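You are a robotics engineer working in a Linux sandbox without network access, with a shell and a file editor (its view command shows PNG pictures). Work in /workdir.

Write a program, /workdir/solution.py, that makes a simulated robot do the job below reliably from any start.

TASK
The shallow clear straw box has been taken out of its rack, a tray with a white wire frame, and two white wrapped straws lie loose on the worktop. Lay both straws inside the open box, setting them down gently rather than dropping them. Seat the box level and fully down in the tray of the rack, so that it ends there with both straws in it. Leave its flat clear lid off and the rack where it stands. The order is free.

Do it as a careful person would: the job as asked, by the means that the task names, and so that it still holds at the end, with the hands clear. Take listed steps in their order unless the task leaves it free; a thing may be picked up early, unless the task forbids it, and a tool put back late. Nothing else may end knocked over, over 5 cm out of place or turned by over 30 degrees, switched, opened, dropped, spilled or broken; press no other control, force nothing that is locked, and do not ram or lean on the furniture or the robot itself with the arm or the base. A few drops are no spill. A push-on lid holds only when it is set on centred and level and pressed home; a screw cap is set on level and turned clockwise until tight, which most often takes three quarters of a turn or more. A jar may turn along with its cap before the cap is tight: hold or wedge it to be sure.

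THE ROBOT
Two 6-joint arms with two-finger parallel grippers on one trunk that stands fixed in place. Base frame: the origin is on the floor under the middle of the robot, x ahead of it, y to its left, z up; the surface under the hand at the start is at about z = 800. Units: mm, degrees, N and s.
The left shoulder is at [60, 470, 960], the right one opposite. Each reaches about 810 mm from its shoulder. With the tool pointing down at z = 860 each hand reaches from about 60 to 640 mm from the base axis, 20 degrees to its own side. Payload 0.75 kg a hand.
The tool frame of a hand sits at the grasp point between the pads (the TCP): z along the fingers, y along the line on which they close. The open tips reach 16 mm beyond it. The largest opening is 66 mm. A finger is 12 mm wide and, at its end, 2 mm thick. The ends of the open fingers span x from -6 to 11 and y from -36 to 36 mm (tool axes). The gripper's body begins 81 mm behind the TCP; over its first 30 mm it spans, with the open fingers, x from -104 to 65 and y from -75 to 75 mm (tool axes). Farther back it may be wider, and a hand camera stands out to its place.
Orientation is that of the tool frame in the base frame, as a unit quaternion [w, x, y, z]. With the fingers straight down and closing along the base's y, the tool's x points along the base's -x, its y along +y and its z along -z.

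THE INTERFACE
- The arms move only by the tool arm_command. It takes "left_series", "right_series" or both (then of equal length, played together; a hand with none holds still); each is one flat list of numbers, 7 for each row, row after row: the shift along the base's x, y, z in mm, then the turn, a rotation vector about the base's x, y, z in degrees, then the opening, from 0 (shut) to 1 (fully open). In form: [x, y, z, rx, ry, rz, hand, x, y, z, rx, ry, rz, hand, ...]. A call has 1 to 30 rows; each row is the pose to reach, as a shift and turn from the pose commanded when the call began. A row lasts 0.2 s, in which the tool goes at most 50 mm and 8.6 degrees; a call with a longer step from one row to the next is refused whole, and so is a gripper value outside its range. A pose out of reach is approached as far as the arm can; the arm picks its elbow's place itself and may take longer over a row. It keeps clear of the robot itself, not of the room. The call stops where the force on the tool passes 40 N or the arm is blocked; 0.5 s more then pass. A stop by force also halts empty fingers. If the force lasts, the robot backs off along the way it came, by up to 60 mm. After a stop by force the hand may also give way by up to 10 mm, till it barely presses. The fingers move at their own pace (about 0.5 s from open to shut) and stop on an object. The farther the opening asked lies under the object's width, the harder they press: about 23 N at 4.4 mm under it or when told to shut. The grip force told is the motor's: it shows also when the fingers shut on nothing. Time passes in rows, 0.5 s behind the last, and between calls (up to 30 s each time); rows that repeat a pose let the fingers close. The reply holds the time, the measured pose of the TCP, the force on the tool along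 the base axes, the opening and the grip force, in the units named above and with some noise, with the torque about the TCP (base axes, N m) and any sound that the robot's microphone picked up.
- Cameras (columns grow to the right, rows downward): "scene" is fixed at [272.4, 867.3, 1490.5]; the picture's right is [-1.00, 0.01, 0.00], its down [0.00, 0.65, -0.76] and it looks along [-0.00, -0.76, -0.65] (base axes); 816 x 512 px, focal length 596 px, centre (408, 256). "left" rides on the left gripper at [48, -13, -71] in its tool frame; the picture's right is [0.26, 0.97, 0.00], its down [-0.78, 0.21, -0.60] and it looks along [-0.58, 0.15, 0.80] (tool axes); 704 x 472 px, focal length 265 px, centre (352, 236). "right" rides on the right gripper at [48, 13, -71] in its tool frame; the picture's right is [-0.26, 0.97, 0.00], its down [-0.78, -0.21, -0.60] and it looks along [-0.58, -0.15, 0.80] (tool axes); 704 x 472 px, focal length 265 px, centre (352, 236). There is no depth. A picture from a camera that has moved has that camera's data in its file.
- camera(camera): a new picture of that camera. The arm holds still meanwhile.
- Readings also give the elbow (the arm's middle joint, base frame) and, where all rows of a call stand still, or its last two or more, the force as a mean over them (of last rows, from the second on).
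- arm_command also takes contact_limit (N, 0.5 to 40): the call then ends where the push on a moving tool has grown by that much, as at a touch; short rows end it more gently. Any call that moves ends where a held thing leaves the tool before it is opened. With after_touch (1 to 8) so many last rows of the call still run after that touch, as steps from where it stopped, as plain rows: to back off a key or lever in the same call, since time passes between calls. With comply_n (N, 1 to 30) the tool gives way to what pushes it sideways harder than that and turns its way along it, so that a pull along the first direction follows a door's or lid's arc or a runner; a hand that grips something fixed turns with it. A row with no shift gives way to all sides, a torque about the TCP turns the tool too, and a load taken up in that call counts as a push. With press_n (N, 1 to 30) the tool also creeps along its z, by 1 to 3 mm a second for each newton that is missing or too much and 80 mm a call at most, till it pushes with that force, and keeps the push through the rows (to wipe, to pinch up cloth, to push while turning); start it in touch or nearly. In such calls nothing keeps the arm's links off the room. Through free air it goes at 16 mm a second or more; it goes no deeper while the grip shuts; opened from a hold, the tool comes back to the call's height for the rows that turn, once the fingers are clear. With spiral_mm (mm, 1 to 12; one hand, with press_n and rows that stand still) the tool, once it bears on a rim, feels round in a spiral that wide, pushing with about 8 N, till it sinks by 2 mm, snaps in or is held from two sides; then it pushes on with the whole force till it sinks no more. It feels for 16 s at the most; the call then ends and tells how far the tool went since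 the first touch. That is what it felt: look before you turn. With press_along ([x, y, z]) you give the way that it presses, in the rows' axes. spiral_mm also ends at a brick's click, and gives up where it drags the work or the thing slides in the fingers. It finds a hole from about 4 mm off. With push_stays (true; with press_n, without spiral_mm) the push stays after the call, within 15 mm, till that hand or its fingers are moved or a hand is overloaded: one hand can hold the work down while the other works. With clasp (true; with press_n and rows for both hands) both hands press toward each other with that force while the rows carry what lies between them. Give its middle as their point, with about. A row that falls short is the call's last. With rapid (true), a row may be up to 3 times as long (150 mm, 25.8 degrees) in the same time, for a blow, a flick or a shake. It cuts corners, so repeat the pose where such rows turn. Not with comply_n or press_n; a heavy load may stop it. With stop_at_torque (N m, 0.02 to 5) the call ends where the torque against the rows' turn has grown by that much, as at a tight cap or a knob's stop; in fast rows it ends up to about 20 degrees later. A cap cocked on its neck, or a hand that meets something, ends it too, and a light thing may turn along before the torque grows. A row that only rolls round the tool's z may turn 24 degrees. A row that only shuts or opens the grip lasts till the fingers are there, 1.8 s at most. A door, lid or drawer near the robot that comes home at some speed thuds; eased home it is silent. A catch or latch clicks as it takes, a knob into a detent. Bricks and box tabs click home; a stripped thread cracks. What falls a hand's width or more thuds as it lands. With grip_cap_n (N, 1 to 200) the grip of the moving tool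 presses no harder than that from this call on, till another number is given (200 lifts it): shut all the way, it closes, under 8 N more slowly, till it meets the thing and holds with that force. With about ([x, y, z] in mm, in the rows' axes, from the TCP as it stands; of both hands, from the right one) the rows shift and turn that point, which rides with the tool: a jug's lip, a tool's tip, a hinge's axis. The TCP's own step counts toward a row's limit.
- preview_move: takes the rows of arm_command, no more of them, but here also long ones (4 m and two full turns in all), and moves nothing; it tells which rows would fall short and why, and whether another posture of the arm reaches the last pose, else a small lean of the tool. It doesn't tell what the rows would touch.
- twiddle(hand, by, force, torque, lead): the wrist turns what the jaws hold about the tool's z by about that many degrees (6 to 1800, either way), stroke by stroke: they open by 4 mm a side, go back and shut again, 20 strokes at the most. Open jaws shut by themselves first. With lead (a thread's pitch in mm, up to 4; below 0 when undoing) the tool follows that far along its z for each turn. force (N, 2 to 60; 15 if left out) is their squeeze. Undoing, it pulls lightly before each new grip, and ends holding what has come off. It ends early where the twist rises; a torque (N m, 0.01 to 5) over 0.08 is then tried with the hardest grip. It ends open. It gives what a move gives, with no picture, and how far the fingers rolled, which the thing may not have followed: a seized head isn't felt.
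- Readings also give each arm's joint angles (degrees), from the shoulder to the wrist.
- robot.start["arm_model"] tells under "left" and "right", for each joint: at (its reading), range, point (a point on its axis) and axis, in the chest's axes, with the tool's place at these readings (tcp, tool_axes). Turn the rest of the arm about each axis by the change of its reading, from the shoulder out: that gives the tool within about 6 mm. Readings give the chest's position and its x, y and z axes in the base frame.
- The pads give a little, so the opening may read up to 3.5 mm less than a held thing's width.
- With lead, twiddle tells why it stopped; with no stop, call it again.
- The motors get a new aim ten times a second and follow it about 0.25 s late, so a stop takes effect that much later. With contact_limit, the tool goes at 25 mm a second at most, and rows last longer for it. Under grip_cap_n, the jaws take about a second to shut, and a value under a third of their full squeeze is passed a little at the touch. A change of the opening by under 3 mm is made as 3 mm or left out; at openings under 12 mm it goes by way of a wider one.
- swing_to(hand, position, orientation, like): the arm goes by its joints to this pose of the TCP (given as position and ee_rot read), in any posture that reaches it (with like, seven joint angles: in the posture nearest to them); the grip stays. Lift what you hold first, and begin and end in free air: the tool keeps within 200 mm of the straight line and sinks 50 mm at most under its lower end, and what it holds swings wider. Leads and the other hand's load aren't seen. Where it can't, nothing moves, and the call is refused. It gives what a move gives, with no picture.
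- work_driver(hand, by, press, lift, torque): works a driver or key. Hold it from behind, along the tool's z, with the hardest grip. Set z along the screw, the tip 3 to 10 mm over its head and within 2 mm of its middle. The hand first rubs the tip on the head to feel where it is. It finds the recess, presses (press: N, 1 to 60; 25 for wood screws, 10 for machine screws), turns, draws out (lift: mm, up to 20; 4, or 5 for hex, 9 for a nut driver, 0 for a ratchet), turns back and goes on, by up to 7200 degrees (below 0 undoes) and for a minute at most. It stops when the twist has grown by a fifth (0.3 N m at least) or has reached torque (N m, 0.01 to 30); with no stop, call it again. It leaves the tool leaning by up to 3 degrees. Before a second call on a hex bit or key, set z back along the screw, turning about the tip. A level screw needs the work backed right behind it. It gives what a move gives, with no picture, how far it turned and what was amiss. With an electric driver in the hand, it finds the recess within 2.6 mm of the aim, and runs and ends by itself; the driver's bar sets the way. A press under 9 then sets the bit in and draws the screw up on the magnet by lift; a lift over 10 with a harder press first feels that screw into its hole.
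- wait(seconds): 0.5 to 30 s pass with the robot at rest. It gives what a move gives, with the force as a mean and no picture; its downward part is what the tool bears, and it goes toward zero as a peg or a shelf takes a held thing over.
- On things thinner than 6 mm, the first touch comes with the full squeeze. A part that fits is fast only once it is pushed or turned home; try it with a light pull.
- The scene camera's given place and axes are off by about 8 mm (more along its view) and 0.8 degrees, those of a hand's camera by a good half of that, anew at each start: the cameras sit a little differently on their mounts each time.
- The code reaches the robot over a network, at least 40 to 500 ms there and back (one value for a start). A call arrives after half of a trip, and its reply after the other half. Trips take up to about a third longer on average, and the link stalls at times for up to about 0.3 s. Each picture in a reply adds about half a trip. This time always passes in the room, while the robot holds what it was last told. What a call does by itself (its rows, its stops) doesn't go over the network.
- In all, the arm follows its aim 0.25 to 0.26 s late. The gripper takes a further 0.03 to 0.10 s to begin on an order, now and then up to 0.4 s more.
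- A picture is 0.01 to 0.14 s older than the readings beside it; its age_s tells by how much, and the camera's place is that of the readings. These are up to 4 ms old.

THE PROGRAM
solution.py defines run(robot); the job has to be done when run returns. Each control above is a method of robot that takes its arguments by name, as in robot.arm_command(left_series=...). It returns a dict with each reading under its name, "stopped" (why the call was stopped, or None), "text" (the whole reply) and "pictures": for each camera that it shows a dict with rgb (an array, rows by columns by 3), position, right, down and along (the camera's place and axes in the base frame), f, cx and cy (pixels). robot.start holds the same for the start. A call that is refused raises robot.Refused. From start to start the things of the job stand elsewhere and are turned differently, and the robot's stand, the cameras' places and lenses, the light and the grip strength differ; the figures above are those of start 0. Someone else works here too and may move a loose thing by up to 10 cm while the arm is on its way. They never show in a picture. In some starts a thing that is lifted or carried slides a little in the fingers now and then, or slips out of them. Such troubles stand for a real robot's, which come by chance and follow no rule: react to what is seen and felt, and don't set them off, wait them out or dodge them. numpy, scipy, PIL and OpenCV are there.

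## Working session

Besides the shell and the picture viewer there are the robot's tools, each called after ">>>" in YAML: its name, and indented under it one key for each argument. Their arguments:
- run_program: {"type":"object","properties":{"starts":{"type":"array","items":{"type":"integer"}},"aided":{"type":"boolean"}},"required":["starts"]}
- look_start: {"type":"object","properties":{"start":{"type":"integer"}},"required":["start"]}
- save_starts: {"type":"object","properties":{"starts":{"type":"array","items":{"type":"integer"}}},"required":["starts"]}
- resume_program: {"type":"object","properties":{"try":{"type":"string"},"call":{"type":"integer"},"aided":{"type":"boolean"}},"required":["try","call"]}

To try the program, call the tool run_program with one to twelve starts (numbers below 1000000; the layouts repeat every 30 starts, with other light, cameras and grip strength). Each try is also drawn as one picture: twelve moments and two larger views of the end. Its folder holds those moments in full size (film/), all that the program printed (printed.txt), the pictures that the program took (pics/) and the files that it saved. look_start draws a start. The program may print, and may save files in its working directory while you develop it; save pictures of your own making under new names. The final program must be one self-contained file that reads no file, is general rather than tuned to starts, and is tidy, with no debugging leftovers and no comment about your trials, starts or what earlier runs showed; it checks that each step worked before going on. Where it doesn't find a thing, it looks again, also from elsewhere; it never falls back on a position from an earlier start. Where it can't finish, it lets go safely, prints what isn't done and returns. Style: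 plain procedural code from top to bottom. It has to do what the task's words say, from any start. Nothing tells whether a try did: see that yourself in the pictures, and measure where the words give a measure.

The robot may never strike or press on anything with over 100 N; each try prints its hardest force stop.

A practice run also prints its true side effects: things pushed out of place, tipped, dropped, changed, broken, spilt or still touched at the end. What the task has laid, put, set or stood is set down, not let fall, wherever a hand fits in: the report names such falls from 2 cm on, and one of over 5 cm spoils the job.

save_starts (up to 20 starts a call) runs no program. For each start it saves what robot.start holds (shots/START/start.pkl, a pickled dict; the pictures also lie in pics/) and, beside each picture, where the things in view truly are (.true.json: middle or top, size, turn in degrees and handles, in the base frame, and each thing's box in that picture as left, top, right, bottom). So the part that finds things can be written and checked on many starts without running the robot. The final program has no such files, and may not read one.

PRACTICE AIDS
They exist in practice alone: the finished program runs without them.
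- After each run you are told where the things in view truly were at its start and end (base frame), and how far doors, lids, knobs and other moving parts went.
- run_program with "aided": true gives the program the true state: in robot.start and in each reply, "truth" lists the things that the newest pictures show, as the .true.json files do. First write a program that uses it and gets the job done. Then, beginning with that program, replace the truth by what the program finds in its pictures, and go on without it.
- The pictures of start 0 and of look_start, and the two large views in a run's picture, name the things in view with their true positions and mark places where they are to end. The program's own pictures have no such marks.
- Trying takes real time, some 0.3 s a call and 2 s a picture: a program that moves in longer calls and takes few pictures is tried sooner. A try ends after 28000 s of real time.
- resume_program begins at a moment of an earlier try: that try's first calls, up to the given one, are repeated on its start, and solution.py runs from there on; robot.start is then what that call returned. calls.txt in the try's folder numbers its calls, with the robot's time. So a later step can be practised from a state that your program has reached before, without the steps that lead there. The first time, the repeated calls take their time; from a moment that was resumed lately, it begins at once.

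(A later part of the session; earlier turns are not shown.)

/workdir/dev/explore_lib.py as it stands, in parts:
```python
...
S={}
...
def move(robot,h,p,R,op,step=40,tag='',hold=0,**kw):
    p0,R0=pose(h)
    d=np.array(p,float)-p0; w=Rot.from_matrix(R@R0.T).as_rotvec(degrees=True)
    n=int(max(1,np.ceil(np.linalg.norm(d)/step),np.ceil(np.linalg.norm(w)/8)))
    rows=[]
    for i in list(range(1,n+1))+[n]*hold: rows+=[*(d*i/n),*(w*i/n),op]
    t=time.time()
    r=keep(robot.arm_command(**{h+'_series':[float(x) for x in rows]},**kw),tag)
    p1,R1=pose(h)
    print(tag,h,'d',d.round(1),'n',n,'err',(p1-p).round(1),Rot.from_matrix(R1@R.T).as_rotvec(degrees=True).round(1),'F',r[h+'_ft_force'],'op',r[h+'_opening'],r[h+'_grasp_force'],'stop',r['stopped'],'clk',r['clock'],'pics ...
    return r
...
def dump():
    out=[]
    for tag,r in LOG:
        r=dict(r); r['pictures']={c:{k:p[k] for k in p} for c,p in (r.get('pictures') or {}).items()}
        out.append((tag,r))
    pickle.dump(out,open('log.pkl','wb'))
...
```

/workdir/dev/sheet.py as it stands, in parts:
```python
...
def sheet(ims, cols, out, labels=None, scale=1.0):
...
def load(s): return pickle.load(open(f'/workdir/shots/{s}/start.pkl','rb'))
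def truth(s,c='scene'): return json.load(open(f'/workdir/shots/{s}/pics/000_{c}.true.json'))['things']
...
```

View /workdir/dev/v.png

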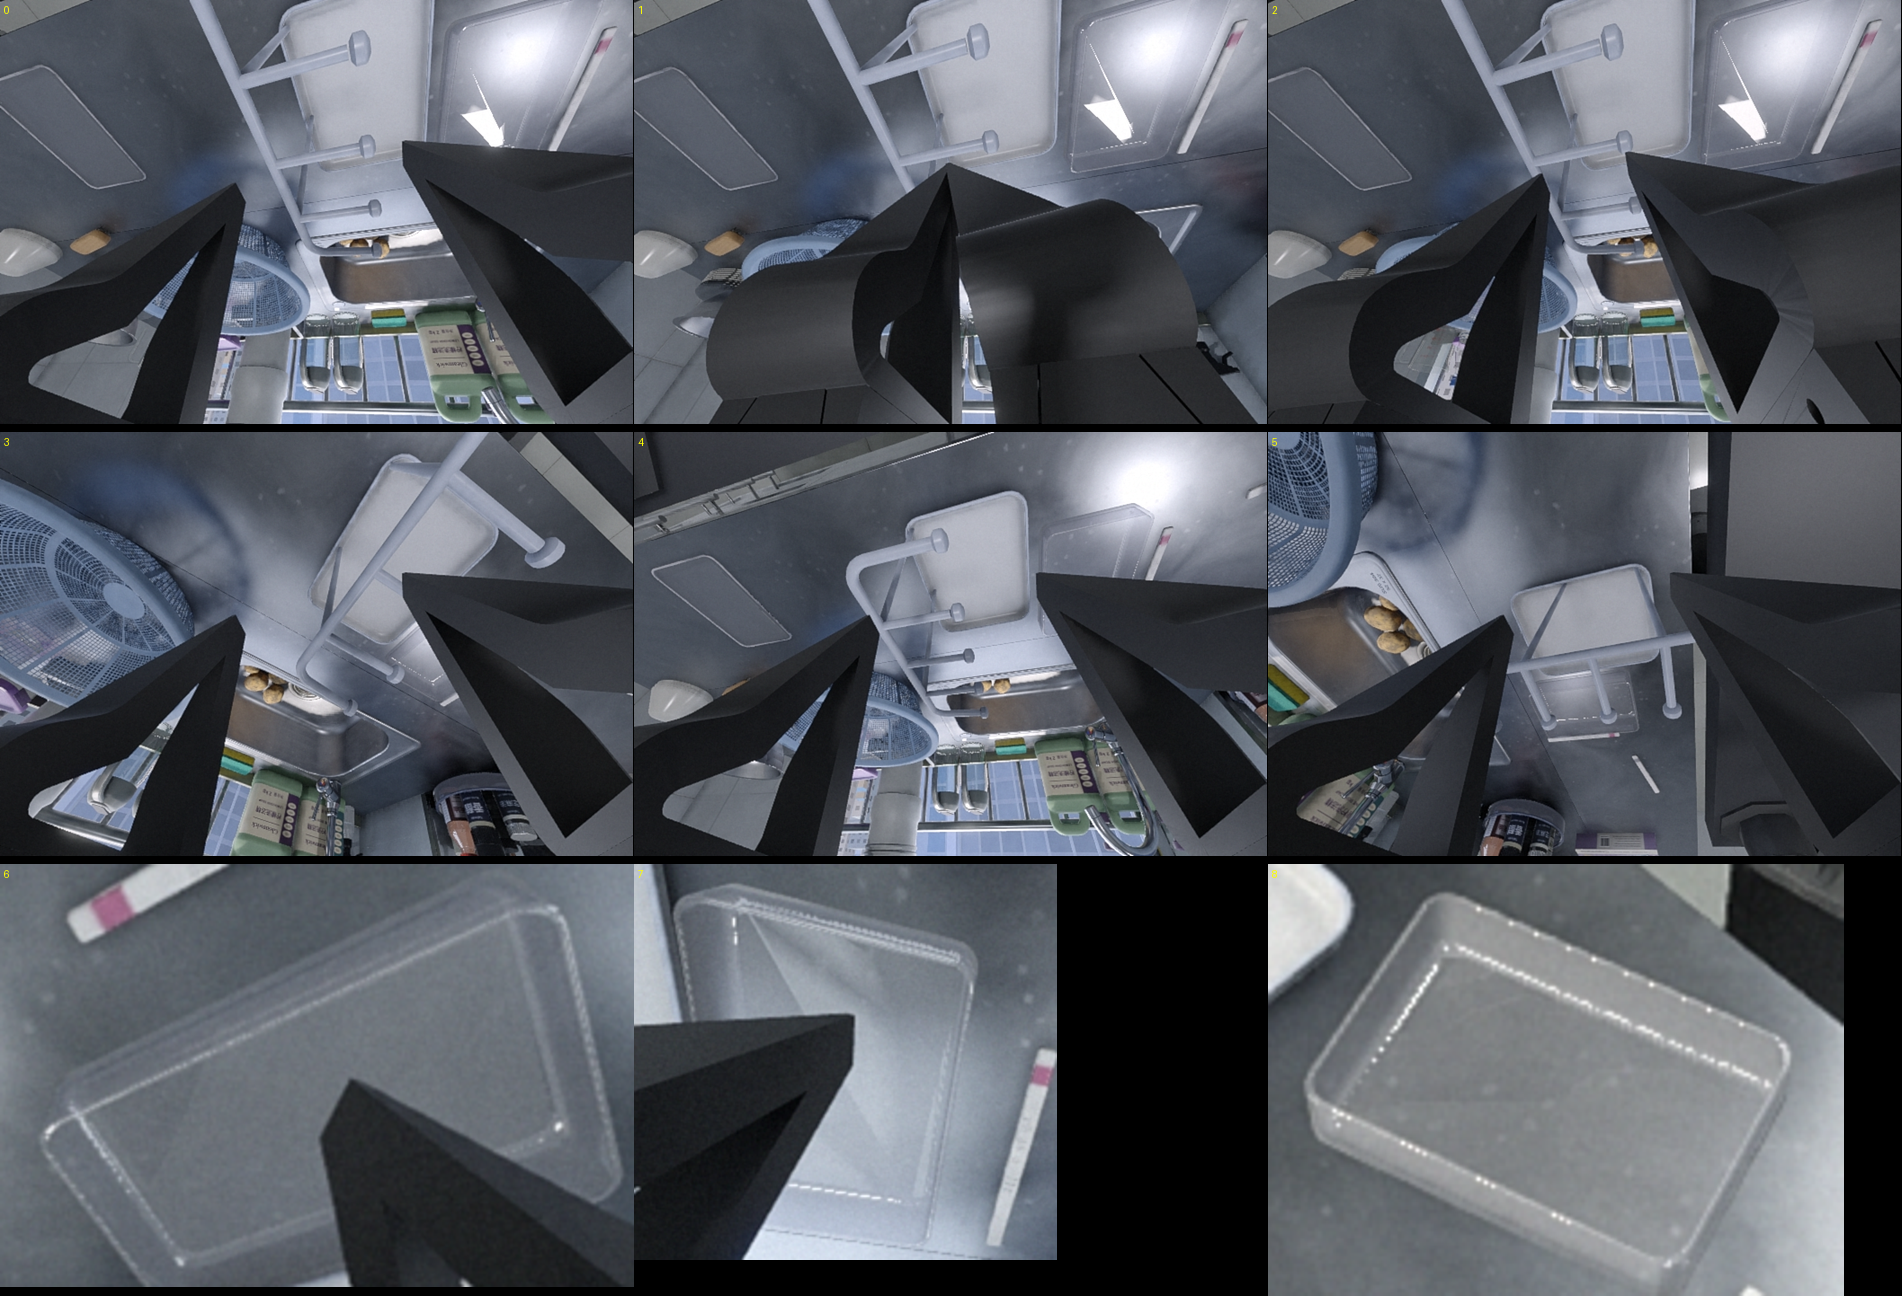

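```bash
cd /workdir; cat > dev/vis0.py <<'E'
"""development version of the edge fitter"""
import numpy as np, cv2
from scipy import ndimage
from scipy.spatial.transform import Rotation as Rot
STEP,RIDGE,ROD=0,1,2
def rot(v): return cv2.Rodrigues(np.radians(np.asarray(v,float)))[0]
def rz(a): return rot([0,0,a])
def line(a,b,kind,width=0.,piece=22.,sign=0.):
    a,b=np.array(a,float),np.array(b,float)
    n=max(1,int(round(np.linalg.norm(b-a)/piece)))
    return [np.r_[a+(b-a)*i/n,a+(b-a)*(i+1)/n,kind,width,sign] for i in range(n)]
def loop(hx,hy,r,z,kind,width=0.,sign=0.,corners=True,piece=22.):
    out=[]
    for k in range(4):
        R=rz(90*k); u,v=(hx,hy) if k%2==0 else (hy,hx)
        out+=line(R@[u,-v+r,z],R@[u,v-r,z],kind,width,piece,sign)
        if corners:
            m=np.array([u-r+r*.7071*.985,v-r+r*.7071*.985,z]);t=np.array([-.7071,.7071,0])*r*.3
            out+=line(R@(m-t),R@(m+t),kind,width,99,sign)
    return out
def gray(rgb): return (rgb.astype(np.float32)@np.float32([.33,.42,.25]))
def camof(p): 
    R=np.stack([p['right'],p['down'],p['along']],1).astype(float); u,_,vt=np.linalg.svd(R)
    return u@vt,np.array(p['position'],float)
def project(p,X):
    return np.stack([p['cx']-.5+p['f']*X[...,0]/X[...,2],p['cy']-.5+p['f']*X[...,1]/X[...,2]],-1)
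def profile(img,a,b,offs,K=9):
    t=b-a;n=np.stack([t[:,1],-t[:,0]],1)/np.linalg.norm(t,axis=1)[:,None]
    s=(np.arange(K)+.5)/K
    P=(a[:,None,None]+t[:,None,None]*s[None,:,None,None]+n[:,None,None]*offs[None,None,:,None]).astype(np.float32)
    v=cv2.remap(img,P[...,0].reshape(-1,len(offs)),P[...,1].reshape(-1,len(offs)),cv2.INTER_LINEAR,borderMode=cv2.BORDER_CONSTANT,borderValue=np.nan)
    return v.reshape(len(a),K,len(offs)).mean(1),n
def peaks(img,a,b,kind,half,sign,reach,noise=1.,P=8):
    h=.5;pad=int(half.max()+6)
    offs=np.arange(-reach-pad,reach+pad+h/2,h)
    pr,n=profile(img,a,b,offs)
    d1=ndimage.gaussian_filter1d(pr,.9/h,order=1,axis=1,truncate=3)/h*2.3
    out=np.zeros((len(a),P));st=np.zeros((len(a),P));seen=np.zeros(len(a),bool)
    for i in range(len(a)):
        if kind[i]==STEP:
            r=-d1[i]*sign[i] if sign[i] else np.abs(d1[i])
            if abs(sign[i])<1 and sign[i]: r=np.maximum(-d1[i]*np.sign(sign[i]),d1[i]*np.sign(sign[i])*(1-abs(sign[i])))
        else:
            w=max(half[i],1.1)
            l=np.interp(offs-w,offs,d1[i]);g=np.interp(offs+w,offs,d1[i])
            if kind[i]==RIDGE: r=np.maximum((l-g)/2-.3*np.abs(l+g)/2,.5*((g-l)/2-.3*np.abs(l+g)/2))
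            else: r=np.sqrt(np.abs(l*g))*np.where((l>0)&(g<0),1,.6)
        ok=np.isfinite(r)&(np.abs(offs)<=reach)
        seen[i]=ok[len(offs)//2]
        r=np.where(np.isfinite(r),r,-1)
        k=np.nonzero((r[1:-1]>r[:-2])&(r[1:-1]>=r[2:])&ok[1:-1]&ok[2:]&ok[:-2]&(r[1:-1]>noise))[0]+1
        k=k[np.argsort(-r[k])[:P]]
        out[i,:len(k)]=offs[k]+h*.5*(r[k-1]-r[k+1])/(r[k-1]-2*r[k]+r[k+1]);st[i,:len(k)]=r[k]/noise
    return out,st,n,seen
def associate(J,off,st,cov,sig,beam=400,seed=0):
    n,d=J.shape
    mu=np.zeros((1,d));C=cov[None].copy();sc=np.zeros(1);pick=np.full((1,n),-1)
    gain=np.where(st>0,np.minimum(st,12)**1.5*4,0)
    gain=gain*np.where(st>0,(st/np.maximum(st.max(1,keepdims=True),1e-9))**.3,0)
    order=np.argsort(-np.minimum(st.max(1),8)*np.random.default_rng(seed).uniform(.3,1,n))
    for i in order:
        if not st[i].any(): continue
        CJ=C@J[i];S=CJ@J[i]+sig[i]**2;m=mu@J[i]
        e=off[i][None]-m[:,None]
        L=gain[i]*np.exp(-.5*e*e/S[:,None])/np.sqrt(2*np.pi*S)[:,None]
        L=np.c_[L,np.ones(len(L))]
        sure=S<2.5*sig[i]**2+.5
        L[sure]=np.where(L[sure]==L[sure].max(1,keepdims=True),L[sure].sum(1,keepdims=True),0)
        tot=(sc[:,None]+np.log(L+1e-300)).ravel()
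        k=np.argsort(-tot)[:beam];k=k[tot[k]>tot[k[0]]-25]
        h,j=np.divmod(k,L.shape[1]);hit=j<off.shape[1]
        jj=np.minimum(j,off.shape[1]-1)
        K=CJ[h]/S[h,None]*hit[:,None]
        mu=mu[h]+K*e[h,jj][:,None];C=C[h]-K[:,:,None]*CJ[h][:,None,:];sc=tot[k];pick=pick[h];pick[:,i]=np.where(hit,j,-1)
    return mu[0],C[0],sc[0],pick[0]
def fit(p,img,place,segs,x0,cov,sig=.5,noise=1.,rounds=3,maxreach=45):
    """place(x)->(n,2,3) endpoints in camera frame"""
    x=x0.copy();C=cov
    for it in range(rounds):
        X=place(x);ok=(X[...,2]>15).all(1);X=np.where(ok[:,None,None],X,[[0,0,1],[1,0,1]])
        uv=project(p,X);ln=np.linalg.norm(uv[:,1]-uv[:,0],axis=1)
        mid=uv.mean(1);ok&=(ln>2.5)&(np.abs(mid[:,0]-p['cx'])<p['cx']+10)&(np.abs(mid[:,1]-p['cy'])<p['cy']+10)
        idx=np.nonzero(ok)[0]
        if len(idx)==0: return None
        t=(uv[:,1]-uv[:,0])[idx];nn=np.stack([t[:,1],-t[:,0]],1)/ln[idx,None]
        J=np.stack([((project(p,place(x+.01*e)[idx]).mean(1)-mid[idx])*nn).sum(1)/.01 for e in np.eye(len(x))],1)
        Cs=cov if it==0 else np.linalg.inv(np.linalg.inv(cov)+J.T@J/len(J)*(4/(4 if it==1 else 1.5)**2))
        reach=int(np.clip(3*np.sqrt(np.einsum('ij,jk,ik->i',J,Cs,J).max()),4,maxreach))
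        half=segs[idx,7]/2*p['f']/np.linalg.norm(X[idx].mean(1),axis=1)*np.sqrt(1+(((mid[idx]-[p['cx'],p['cy']])*nn).sum(1)/p['f'])**2)*np.linalg.norm(X[idx].mean(1),axis=1)/X[idx].mean(1)[:,2]
        off,st,_,seen=peaks(img,uv[idx,0],uv[idx,1],segs[idx,6],half,segs[idx,8],reach,noise)
        sg=np.full(len(idx),sig*(2 if it==0 else 1))
        mu,_,sc,pick=associate(J,off,st,Cs,sg)
        m=pick>=0;o=off[np.arange(len(idx)),pick][m];Jm=J[m]
        w=np.ones(m.sum())/sg[m]**2;Ci=np.linalg.inv(cov);dx=mu
        for _ in range(4):
            ww=w/(1+((o-Jm@dx)/(2*sg[m]))**2)
            C=np.linalg.inv(Ci+Jm.T@(Jm*ww[:,None]));dx=C@(Jm.T@(ww*o)+Ci@(x0-x))
        x=x+dx
    pts=mid[idx][m]+nn[m]*o[:,None]
    return dict(x=x,C=C,score=sc,idx=idx[m],pts=pts,nn=nn[m],res=o-Jm@dx,seen=idx[seen],st=st[np.arange(len(idx)),pick][m])
def draw(p,X,f=None,z=2,box=None):
    im=cv2.resize(p['rgb'],None,fx=z,fy=z,interpolation=cv2.INTER_CUBIC).copy()
    ok=(X[...,2]>15).all(1)
    uv=(project(p,X)+.5)*z-.5
    for i,(a,b) in enumerate(uv):
        if not ok[i] or np.abs(uv[i]).max()>5000: continue
        c=(0,255,0) if f is not None and i in f['idx'] else (255,0,0)
        a,b=a+(b-a)*.3,a+(b-a)*.7
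        cv2.line(im,tuple((a*16).astype(int)),tuple((b*16).astype(int)),c,1,cv2.LINE_AA,4)
    if box is not None: im=im[max(0,box[1]*z):box[3]*z,max(0,box[0]*z):box[2]*z]
    return im
DIM=dict(bx=59.,by=88.,bz=39.5,br=14.,fx=57.,fy=86.,fr=12.,tx=76.,ty=99.,tz=20.,tr=20.,px=-67.,p1=-14.,p2=88.,top=201.,k0=-66.,k4=136.,kx=-4.,barx=-67.,sl=79.,sw=6.,sz=5.)
def models(D=DIM):
    box=np.array(loop(D['bx'],D['by'],D['br'],D['bz'],RIDGE,2.)+loop(D['fx'],D['fy'],D['fr'],1.,STEP,0.,.4,corners=False))
    rack=loop(D['tx'],D['ty'],D['tr'],D['tz'],STEP,0.,.4)
    for y in (D['p1'],D['p2']): rack+=line([D['px'],y,30],[D['px'],y,D['top']-10],ROD,6.,32)
    rack+=line([D['barx'],D['k0']+18,D['top']],[D['barx'],D['k4']-18,D['top']],ROD,7.5,32)
    for y in np.linspace(D['k0'],D['k4'],5): rack+=line([D['barx']+18,y,D['top']],[D['kx']-9,y,D['top']],ROD,7.,20)
    a,b,z=D['sw'],D['sl'],D['sz']
    straw=line([a,-b+3,z],[a,b-3,z],STEP,0,30,.5)+line([-a,b-3,z],[-a,-b+3,z],STEP,0,30,.5)+line([4,b,z],[-4,b,z],STEP,0,30,.5)+line([-4,-b,z],[4,-b,z],STEP,0,30,.5)
    return dict(box=box,rack=np.array(rack),straw=np.array(straw))
def world(segs,q): return segs[:,:6].reshape(-1,2,3)@rz(q[2]).T+[q[0],q[1],800.]
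def true_things(t):
    out=[]
    for x in t:
        if x['name']=='wrapped straw': out.append(('straw',np.r_[x['centre'][:2],x['yaw']]))
        if x['name']=='clear straw box': out.append(('box',np.r_[x['centre'][:2],x['yaw']]))
        if x['name']=='cup rack' and 'top' in x: out.append(('rack',np.r_[x['top'][:2],x['yaw']]))
    return out
E
cat > dev/cal1.py <<'E'
import sys; sys.path.insert(0,'dev')
from sheet import *
from vis0 import *
import time
M=models()
out=[];ims=[]
for s in range(40):
    p=load(s)['pictures']['scene'];T=true_things(truth(s))
    R0,c0=camof(p);img=gray(p['rgb'])
    segs=np.vstack([M[k] for k,q in T]);W=np.vstack([world(M[k],q) for k,q in T])
    place=lambda x:(W-c0-x[:3])@(rot(x[3:6])@R0)
    t=time.time()
    f=fit(p,img,place,segs,np.zeros(6),np.diag([8,8,8,.7,.7,.7])**2,sig=.7)
    print(s,f['x'].round(1),round(f['score']),len(f['idx']),len(f['seen']),f['res'].std().round(2),round(time.time()-t,2))
    out.append((s,f))
    if s in (8,16,13,17):
        uv=project(p,place(f['x'])).reshape(-1,2);lo=uv.min(0).astype(int)-8;hi=uv.max(0).astype(int)+8
        ims.append(draw(p,place(f['x']),f,2,(*lo,*hi)))
pickle.dump(out,open('dev/cal1.pkl','wb'))
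sheet(ims,2,'dev/v.png')
E
python3 dev/cal1.py
```

```text
0 [-17.2   9.8  13.4   0.2  -1.2   0.3] 492 123 125 0.66 0.1
1 [-6.1  7.5 -0.8 -0.5  0.1  0.9] 425 115 125 0.71 0.1
2 [-6.6 -1.4 -2.3  0.5 -0.8  0.6] 473 124 125 0.71 0.1
3 [ -8.5 -12.3  -8.6   0.7  -0.8  -0.6] 461 124 125 0.69 0.12
4 [  2.7 -11.4   6.5   0.6  -0.3  -0.8] 474 125 125 0.77 0.11
5 [ 1.6 11.6  1.1 -0.7  0.8  0.6] 489 123 125 0.56 0.1
6 [-1.  -0.1  6.4 -0.4 -0.8  0.1] 440 123 125 0.85 0.1
7 [-0.6  0.7  3.6  0.5 -0.1 -0.1] 404 113 125 0.77 0.09
8 [ 0.8  4.9 12.1  0.1  0.1  0.1] 480 124 125 0.77 0.08
9 [-13.7 -11.   -1.8   1.1   0.1  -0.1] 479 124 125 0.74 0.09
10 [  0.2  -6.2 -11.6   0.2   0.4   0.1] 494 124 125 0.66 0.07
11 [14.1 -9.9  2.6  0.7  1.1  0.4] 379 115 125 0.77 0.09
12 [-8.5 -3.9  0.4  0.9 -0.3 -0.7] 456 123 125 0.78 0.09
13 [ 4.5  2.7  1.   0.6 -0.1 -0.1] 449 121 125 0.69 0.12
14 [ -0.2 -15.9   5.7  -0.1  -0.7  -0.6] 462 122 125 0.63 0.12
15 [ 3.1  2.8 -4.1 -0.5  0.2  0. ] 421 120 125 0.78 0.08
16 [-8.  -7.5  4.6 -0.   0.1  0.2] 451 119 125 0.74 0.09
17 [ 9.7  3.1  0.5 -0.3  0.7 -0. ] 443 116 125 0.63 0.09
18 [-12.1   0.9 -13.6   0.6  -0.2  -1. ] 503 123 125 0.58 0.09
19 [-14.2  -5.3   8.9   0.5  -0.2   0.6] 440 119 125 0.78 0.11
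20 [ -7.7 -24.3   3.4   0.3  -0.9  -0.6] 418 118 125 0.74 0.13
21 [-13.   14.7   5.2  -0.5  -0.   -0.1] 447 123 125 0.73 0.11
22 [10.6  5.3 -9.3 -0.9  0.  -0.6] 459 117 123 0.61 0.08
23 [-4.1  1.2  1.6  0.  -0.4 -0.1] 438 118 125 0.66 0.09
24 [-12.9  -0.7   4.6  -0.2  -1.4  -0.3] 451 120 125 0.68 0.11
25 [ -8.8 -12.7 -21.5  -0.8   0.6  -0.2] 467 122 125 0.6 0.1
26 [-19.2   1.5 -14.4   0.2  -0.7  -0.1] 466 123 125 0.73 0.1
27 [ 4.3  1.7 -6.4 -0.4  0.3  0.2] 452 122 125 0.82 0.11
28 [-5.5  0.2  3.3  0.1 -0.9 -0.1] 470 124 125 0.69 0.1
29 [-22.3   6.8  -1.8  -0.4   0.7   0.5] 428 115 125 0.65 0.1
30 [-0.5 -3.9  5.6  0.1 -0.3 -0.3] 473 122 125 0.66 0.09
31 [-13.1  -6.1 -17.3   0.6  -0.6   0.2] 467 122 125 0.64 0.09
32 [-4.7  9.7  5.9  0.4 -0.5 -0.1] 445 120 125 0.86 0.09
33 [ -8.2 -16.3  11.2   0.6   0.1  -1.1] 456 120 125 0.68 0.11
34 [-5.9 12.2 -2.6  0.7 -1.4 -0.1] 433 119 125 0.71 0.1
35 [-20.2 -22.7  -0.2   0.3  -0.9  -0.5] 412 115 125 0.74 0.08
36 [-0.3  1.2 -3.1 -0.2 -0.1  0.8] 491 121 125 0.55 0.09
37 [ 8.1  0.3  4.3 -0.9  0.5  0.2] 417 115 125 0.77 0.1
38 [-3.4 -7.1 16.   1.  -0.1 -0.4] 445 123 125 0.66 0.09
39 [ -2.8 -17.7  10.6   0.1  -0.6  -0.7] 466 122 125 0.64 0.11
```

View /workdir/dev/v.png

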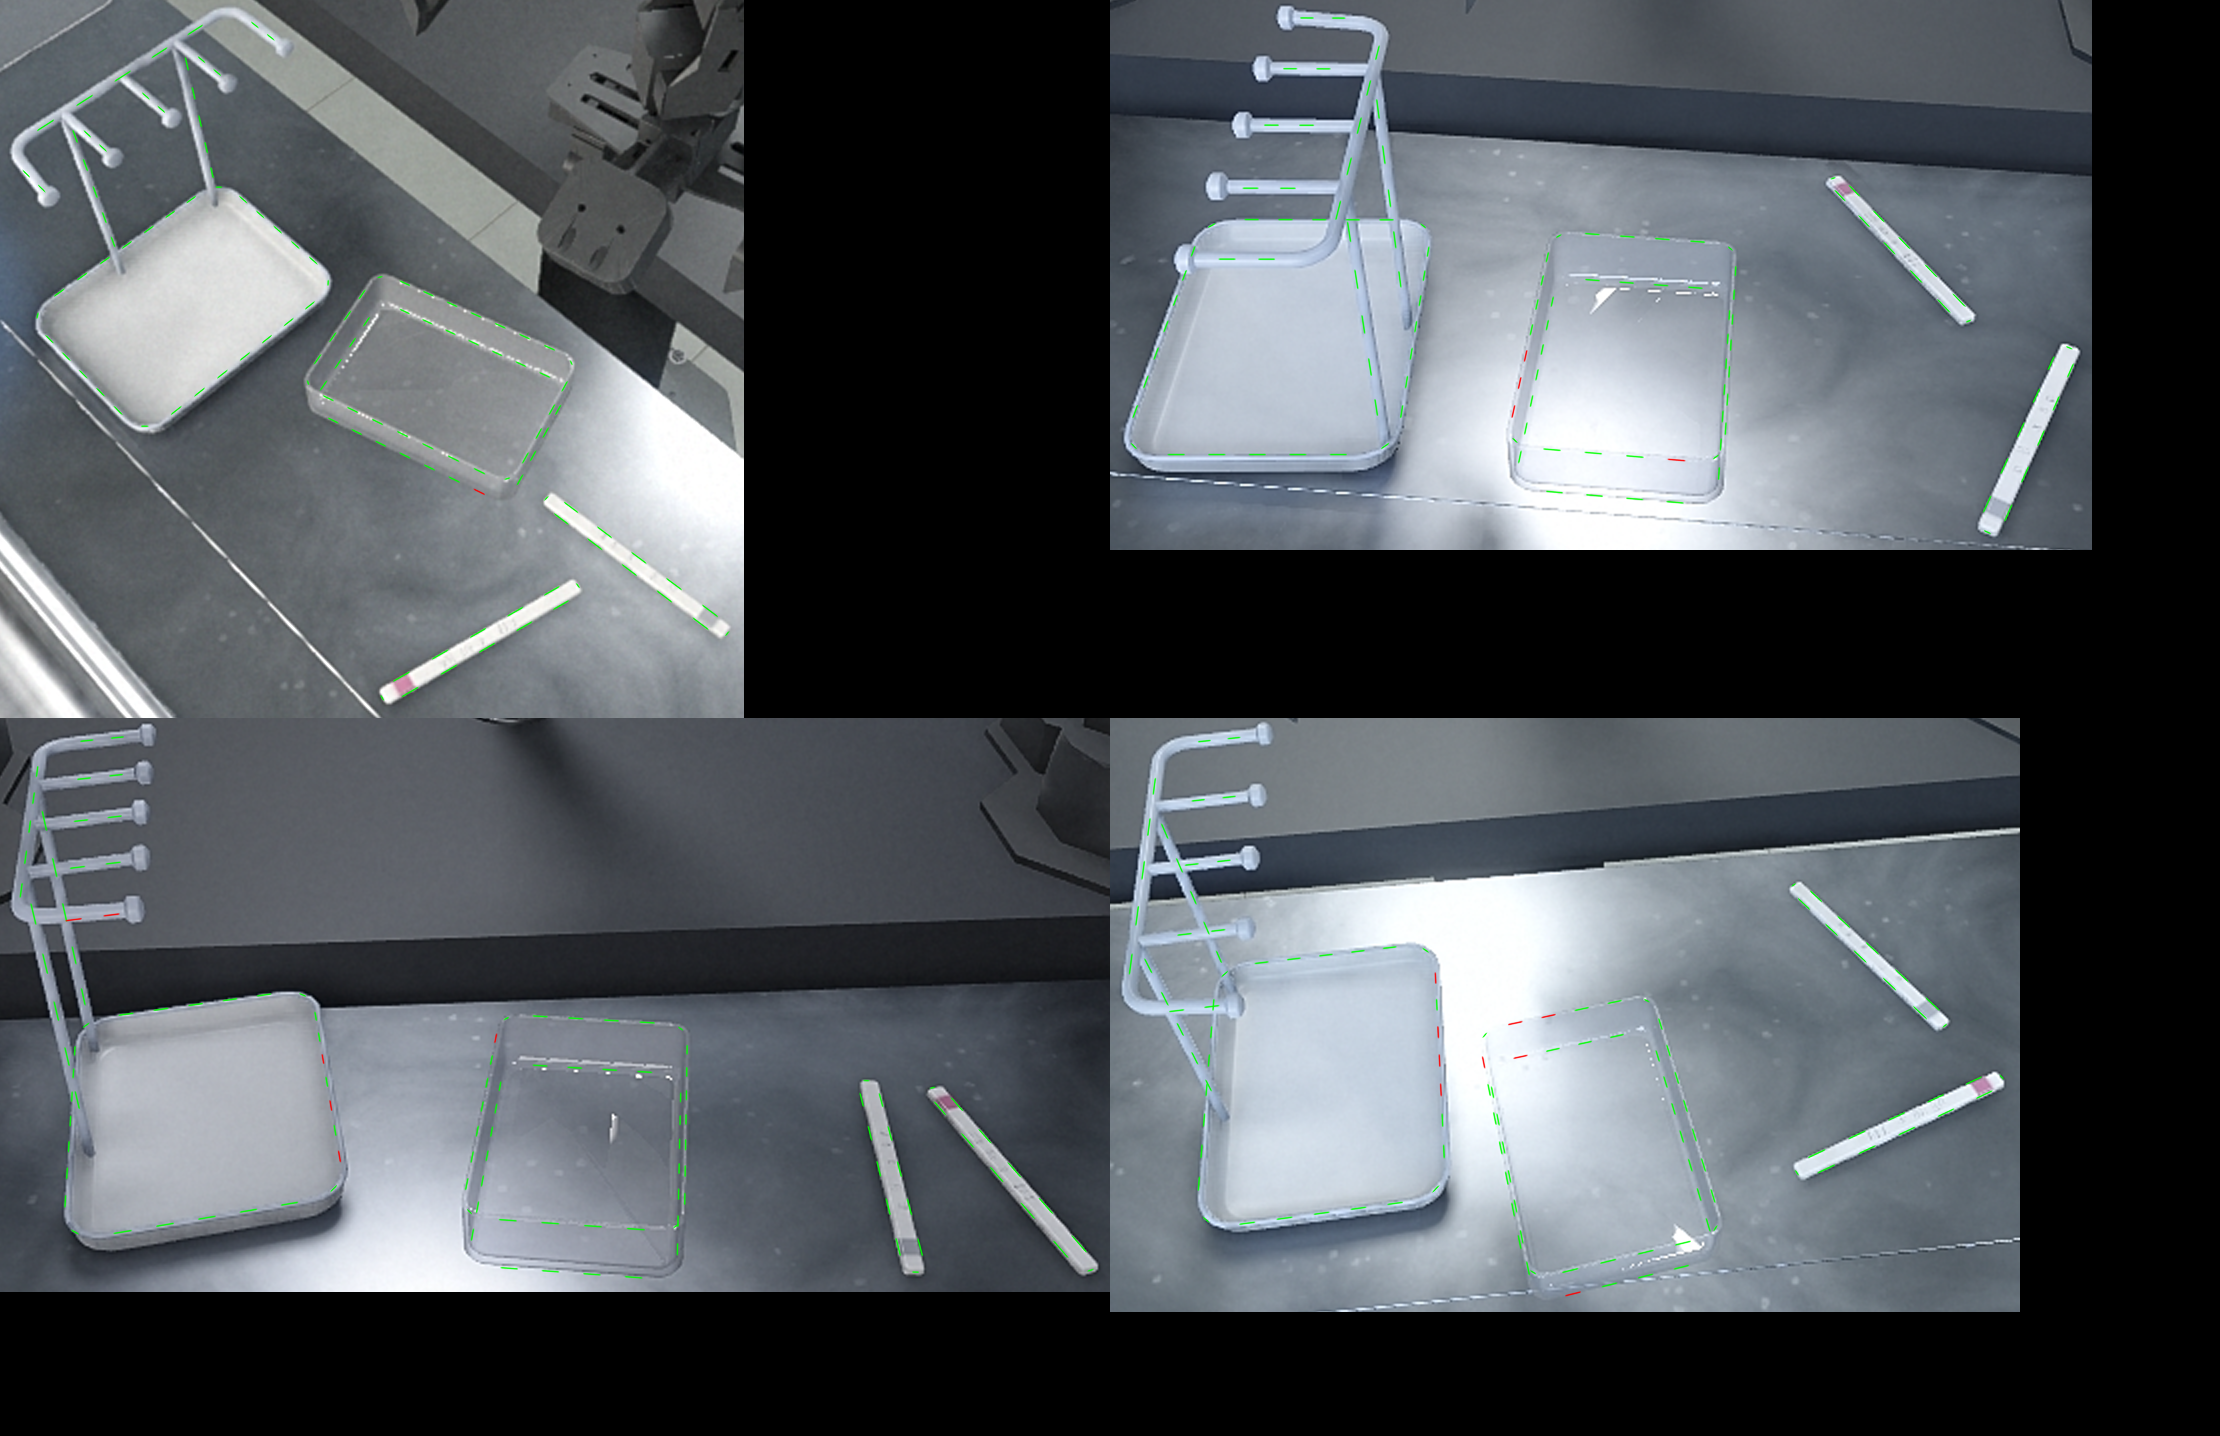

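```bash
cd /workdir; cat > dev/fing0.py <<'E'
import sys; sys.path.insert(0,'dev')
from sheet import *
from vis0 import *
from scipy.optimize import least_squares
def toolpose(r,h):
    q=r[h+'_ee_rot'];return Rot.from_quat([q[1],q[2],q[3],q[0]]).as_matrix(),np.array(r[h+'_position'],float)
if __name__=='__main__':
  for h in ('left','right'):
    Rs=[];cs=[]
    for s in range(40):
        d=load(s);R,c=camof(d['pictures'][h]);Rt,t=toolpose(d,h);Rs.append(Rt.T@R);cs.append(Rt.T@(c-t))
    print(h,np.mean(cs,0).round(2),np.std(cs,0).round(2),'\n',np.mean(Rs,0).round(4),'\n',np.std(Rs,0).round(4))
    for s in range(8): print(cs[s].round(1),Rot.from_matrix(Rs[s]@Rs[0].T).as_rotvec(degrees=True).round(1))
E
python3 dev/fing0.py
```

```text
left [ 48.24 -13.47 -70.42] [0.32 0.2  0.42] 
 [[ 2.563e-01 -7.758e-01 -5.765e-01]
 [ 9.666e-01  2.056e-01  1.531e-01]
 [-3.000e-04 -5.965e-01  8.026e-01]] 
 [[0.001  0.0007 0.001 ]
 [0.0003 0.0011 0.001 ]
 [0.001  0.0009 0.0007]]
[ 48.3 -13.5 -70.4] [0. 0. 0.]
[ 48.1 -13.5 -70.4] [-0.   0.1  0.1]
[ 48.2 -13.4 -70.6] [ 0.  -0.1  0.1]
[ 48.2 -13.3 -70.5] [ 0.1 -0.2  0.2]
[ 48.3 -13.4 -70.4] [ 0.1 -0.1  0.1]
[ 48.4 -13.9 -70.4] [ 0.  -0.2  0.1]
[ 48.4 -13.5 -70.4] [-0.  -0.2  0.1]
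[ 48.4 -13.5 -70.6] [ 0.1 -0.  -0.1]
right [ 47.68  11.68 -70.59] [0.18 0.13 0.15] 
 [[-2.560e-01 -7.758e-01 -5.767e-01]
 [ 9.667e-01 -2.052e-01 -1.530e-01]
 [ 4.000e-04 -5.967e-01  8.025e-01]] 
 [[0.0011 0.0007 0.0009]
 [0.0003 0.0011 0.001 ]
 [0.0011 0.0009 0.0007]]
[ 47.5  11.6 -70.8] [0. 0. 0.]
[ 47.7  11.7 -70.4] [0.1 0.  0. ]
[ 47.7  11.4 -70.7] [ 0.2 -0.1  0.1]
[ 47.7  11.8 -70.7] [ 0.2 -0.1  0.1]
[ 47.7  11.6 -70.8] [ 0.2 -0.1 -0. ]
[ 47.5  11.8 -70.5] [ 0.1 -0.1  0. ]
[ 47.9  11.8 -70.4] [ 0.  -0.2 -0. ]
[ 47.9  11.7 -70.7] [ 0.2  0.  -0. ]
```

```bash
cd /workdir; cat > dev/fing1.py <<'E'
import sys; sys.path.insert(0,'dev')
from fing0 import *
def mount(h):
    s=1 if h=='left' else -1
    R=np.array([[.2562*s,-.7758,-.5766],[.9666,.2054*s,.153*s],[0,-.5966,.8026]]);u,_,vt=np.linalg.svd(R)
    return u@vt,np.array([48,-12.5*s,-70.6])
FD=dict(xa=6.,xb=-6.,zt=16.,ta=2.,xa2=20.,ta2=20.,xb2=-22.,yb=0.,yb2=0.,xa1=6.)
def fingers(g,D=FD):
    out=[]
    for s in (1,-1):
        f=lambda x,y,z:[x,s*(g/2+y),z]
        for a,b,pc in ((f(D['xa2'],D['ta2'],-14),f(D['xa1'],D['ta'],15),7),(f(D['xa']-1,0,D['zt']),f(D['xb']+1,0,D['zt']),5),(f(D['xb'],D['yb'],15),f(D['xb2'],D['yb2'],-35),9)):
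            out+=line(*((a,b) if s<0 else (b,a)),STEP,0,pc,-1)
    return np.array(out)
if __name__=='__main__':
    p=load(7)['pictures']['left'];R,c=mount('left')
    def bp(u,v,y,c=c):
        r=R@[(u/.9-352)/265.2,(v/.9-236)/265.2,1];return (c+r*(y-c[1])/r[1]).round(1)
    def pj(X,c): 
        Y=(np.array(X)-c)@R;return (352+265.2*Y[...,:2]/Y[...,2:]-[0,116])*.9
    pts=np.array([[6,-33,16],[-6,-33,16],[6,33,16],[-6,33,16],[6,-16.5,16],[-6,-16.5,16],[6,16.5,16],[-6,16.5,16]])
    ob=np.array([(226,139),(226,160),(396,180),(386,199),(271,150),(271,170),(357,171),(350,191)])
    s=least_squares(lambda x:(pj(pts,c+x)-ob).ravel(),np.zeros(3));print(s.x,s.fun.round(1));c2=c+s.x
    print(bp(68,405,-33,c2),bp(430,423,33,c2),bp(163,412,-16.5,c2))
    def plane(u0,v0,u1,v1,sg,g):
        a=R@[(u0/.9-352)/265.2,(v0/.9-236)/265.2,1];b=R@[(u1/.9-352)/265.2,(v1/.9-236)/265.2,1];n=np.cross(a,b);n/=np.linalg.norm(n)
        return np.array([n[0],n[1]*sg,n[2]]),n@c2-n[1]*sg*g
    P=[plane(226,139,0,143,-1,33),plane(396,180,632,298,1,33),plane(271,150,90,177,-1,16.5),plane(357,171,470,232,1,16.5),plane(316*3-633*1+0*0+1,160,200,200,-1,0)][:4]
    for z in (15,-14):
        A=np.array([n[:2] for n,d in P]);b=np.array([d-n[2]*z for n,d in P]);print(z,np.linalg.lstsq(A,b,rcond=None)[:2])
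E
python3 dev/fing1.py
```

```text
[-6.02678729  2.951218    1.60561563] [ 1.6 -3.8  0.4  5.1  0.6 -2.7 -2.   2.3  2.5 -3.4 -2.1  4.9  0.8 -3.4
 -2.4  2. ]
[ -8.1 -33.  -58.1] [-19.2  33.  -54.2] [  9.5 -16.5 -61.9]
15 (array([4.99554644, 0.26081131]), array([0.04593557]))
-14 (array([12.88684302,  9.11414123]), array([0.03664459]))
```

```bash
cd /workdir; cat > dev/fing2.py <<'E'
import sys; sys.path.insert(0,'dev')
from fing1 import *
from scipy.sparse import lil_matrix
D=dict(FD);D.update(xa=4.5,xb=-4.5,xa1=4.5,ta=.5,xa2=12.5,ta2=9.,xb2=-14)
views=[]
for s in range(40):
    d=load(s)
    for h in ('left','right'): views.append(((s,h),d['pictures'][h],66.))
L=pickle.load(open('runs/005_start7/log.pkl','rb'))
for t,r in L[1:]:
    for h in ('left','right'):
        if h in r['pictures'] and 20<r[h+'_opening']<50: views.append(((7,h),r['pictures'][h],r[h+'_opening']))
keys=sorted({k for k,_,_ in views});names=['xa','xb','zt','ta','xa2','ta2','xb2','xa1','yb','yb2']
def plc(h,segs,x):
    R,c=mount(h);return (segs[:,:6].reshape(-1,2,3)-c-x[:3])@(rot(x[3:6])@R)
for rnd in range(3):
    obs=[];X={}
    for k,p,g in views:
        segs=fingers(g,D);img=np.log(gray(p['rgb'])+30)*60
        f=fit(p,img,lambda x:plc(k[1],segs,x),segs,np.zeros(6),np.diag([3,3,3,.5,.5,.5])**2,sig=1.5 if rnd==0 else .7,noise=1.5)
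        obs.append(f);X[k]=f['x']
    v0=np.r_[[D[n] for n in names],np.concatenate([X[k] for k in keys])]
    def res(v):
        DD=dict(D);DD.update(zip(names,v));out=[];cache={}
        for (k,p,g),f in zip(views,obs):
            if g not in cache: cache[g]=fingers(g,DD)
            i=len(names)+6*keys.index(k);uv=project(p,plc(k[1],cache[g],v[i:i+6])[f['idx']])
            t=uv[:,1]-uv[:,0];n=np.stack([t[:,1],-t[:,0]],1)/np.linalg.norm(t,axis=1)[:,None]
            out.append(((f['pts']-uv[:,0])*n).sum(1)/.5)
        out.append((v[len(names):].reshape(-1,6)/[3,3,3,.4,.4,.4]).ravel());out.append([(v[2]-16)/3,v[8]/2,v[9]/2])
        return np.concatenate(out)
    n=len(res(v0));Sp=lil_matrix((n,len(v0)));r0=0
    for (k,p,g),f in zip(views,obs):
        i=len(names)+6*keys.index(k);m=len(f['idx']);Sp[r0:r0+m,:len(names)]=1;Sp[r0:r0+m,i:i+6]=1;r0+=m
    for j in range(6*len(keys)): Sp[r0+j,len(names)+j]=1
    Sp[-3:,:len(names)]=1
    # fixed piece counts while fitting
    import fing1
    ref=dict(D)
    def fingers_fixed(g,DD,cnt=[len(line([0,0,0],[0,0,0.1],0))]):
        out=[]
        for s in (1,-1):
            f=lambda x,y,z:[x,s*(g/2+y),z]
            for j,pc in enumerate((7,5,9)):
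                ab=lambda D:((f(D['xa2'],D['ta2'],-14),f(D['xa1'],D['ta'],15)),(f(D['xa']-1,0,D['zt']),f(D['xb']+1,0,D['zt'])),(f(D['xb'],D['yb'],15),f(D['xb2'],D['yb2'],-35)))[j]
                a,b=ab(DD);a0,b0=ab(ref);nn=max(1,int(round(np.linalg.norm(np.subtract(a0,b0))/pc)))
                out+=line(*((a,b) if s<0 else (b,a)),STEP,0,np.linalg.norm(np.subtract(a,b))/nn,-1)
        return np.array(out)
    _f=fingers;fingers=fingers_fixed
    s=least_squares(res,v0,jac_sparsity=Sp,loss='soft_l1',x_scale='jac',max_nfev=40);fingers=_f
    D.update(zip(names,s.x));XX=s.x[len(names):].reshape(-1,6)
    print({k:round(float(v),2) for k,v in D.items()},np.median(np.abs(s.fun[:r0]))*.5,XX.mean(0).round(2),XX.std(0).round(2),np.mean([len(f['idx']) for f in obs]),len(fingers(66,D)))
print(XX[:10].round(1))
ims=[draw(p,plc(k[1],fingers(g,D),XX[keys.index(k)]),None,1) for k,p,g in (views[0],views[5],views[-1],views[-2])]
sheet(ims,2,'dev/v.png')
E
time python3 dev/fing2.py
```

```text
Still running in the background as job /tmp/bash_jobs.1000/511021601c7f (pid 1574).
```

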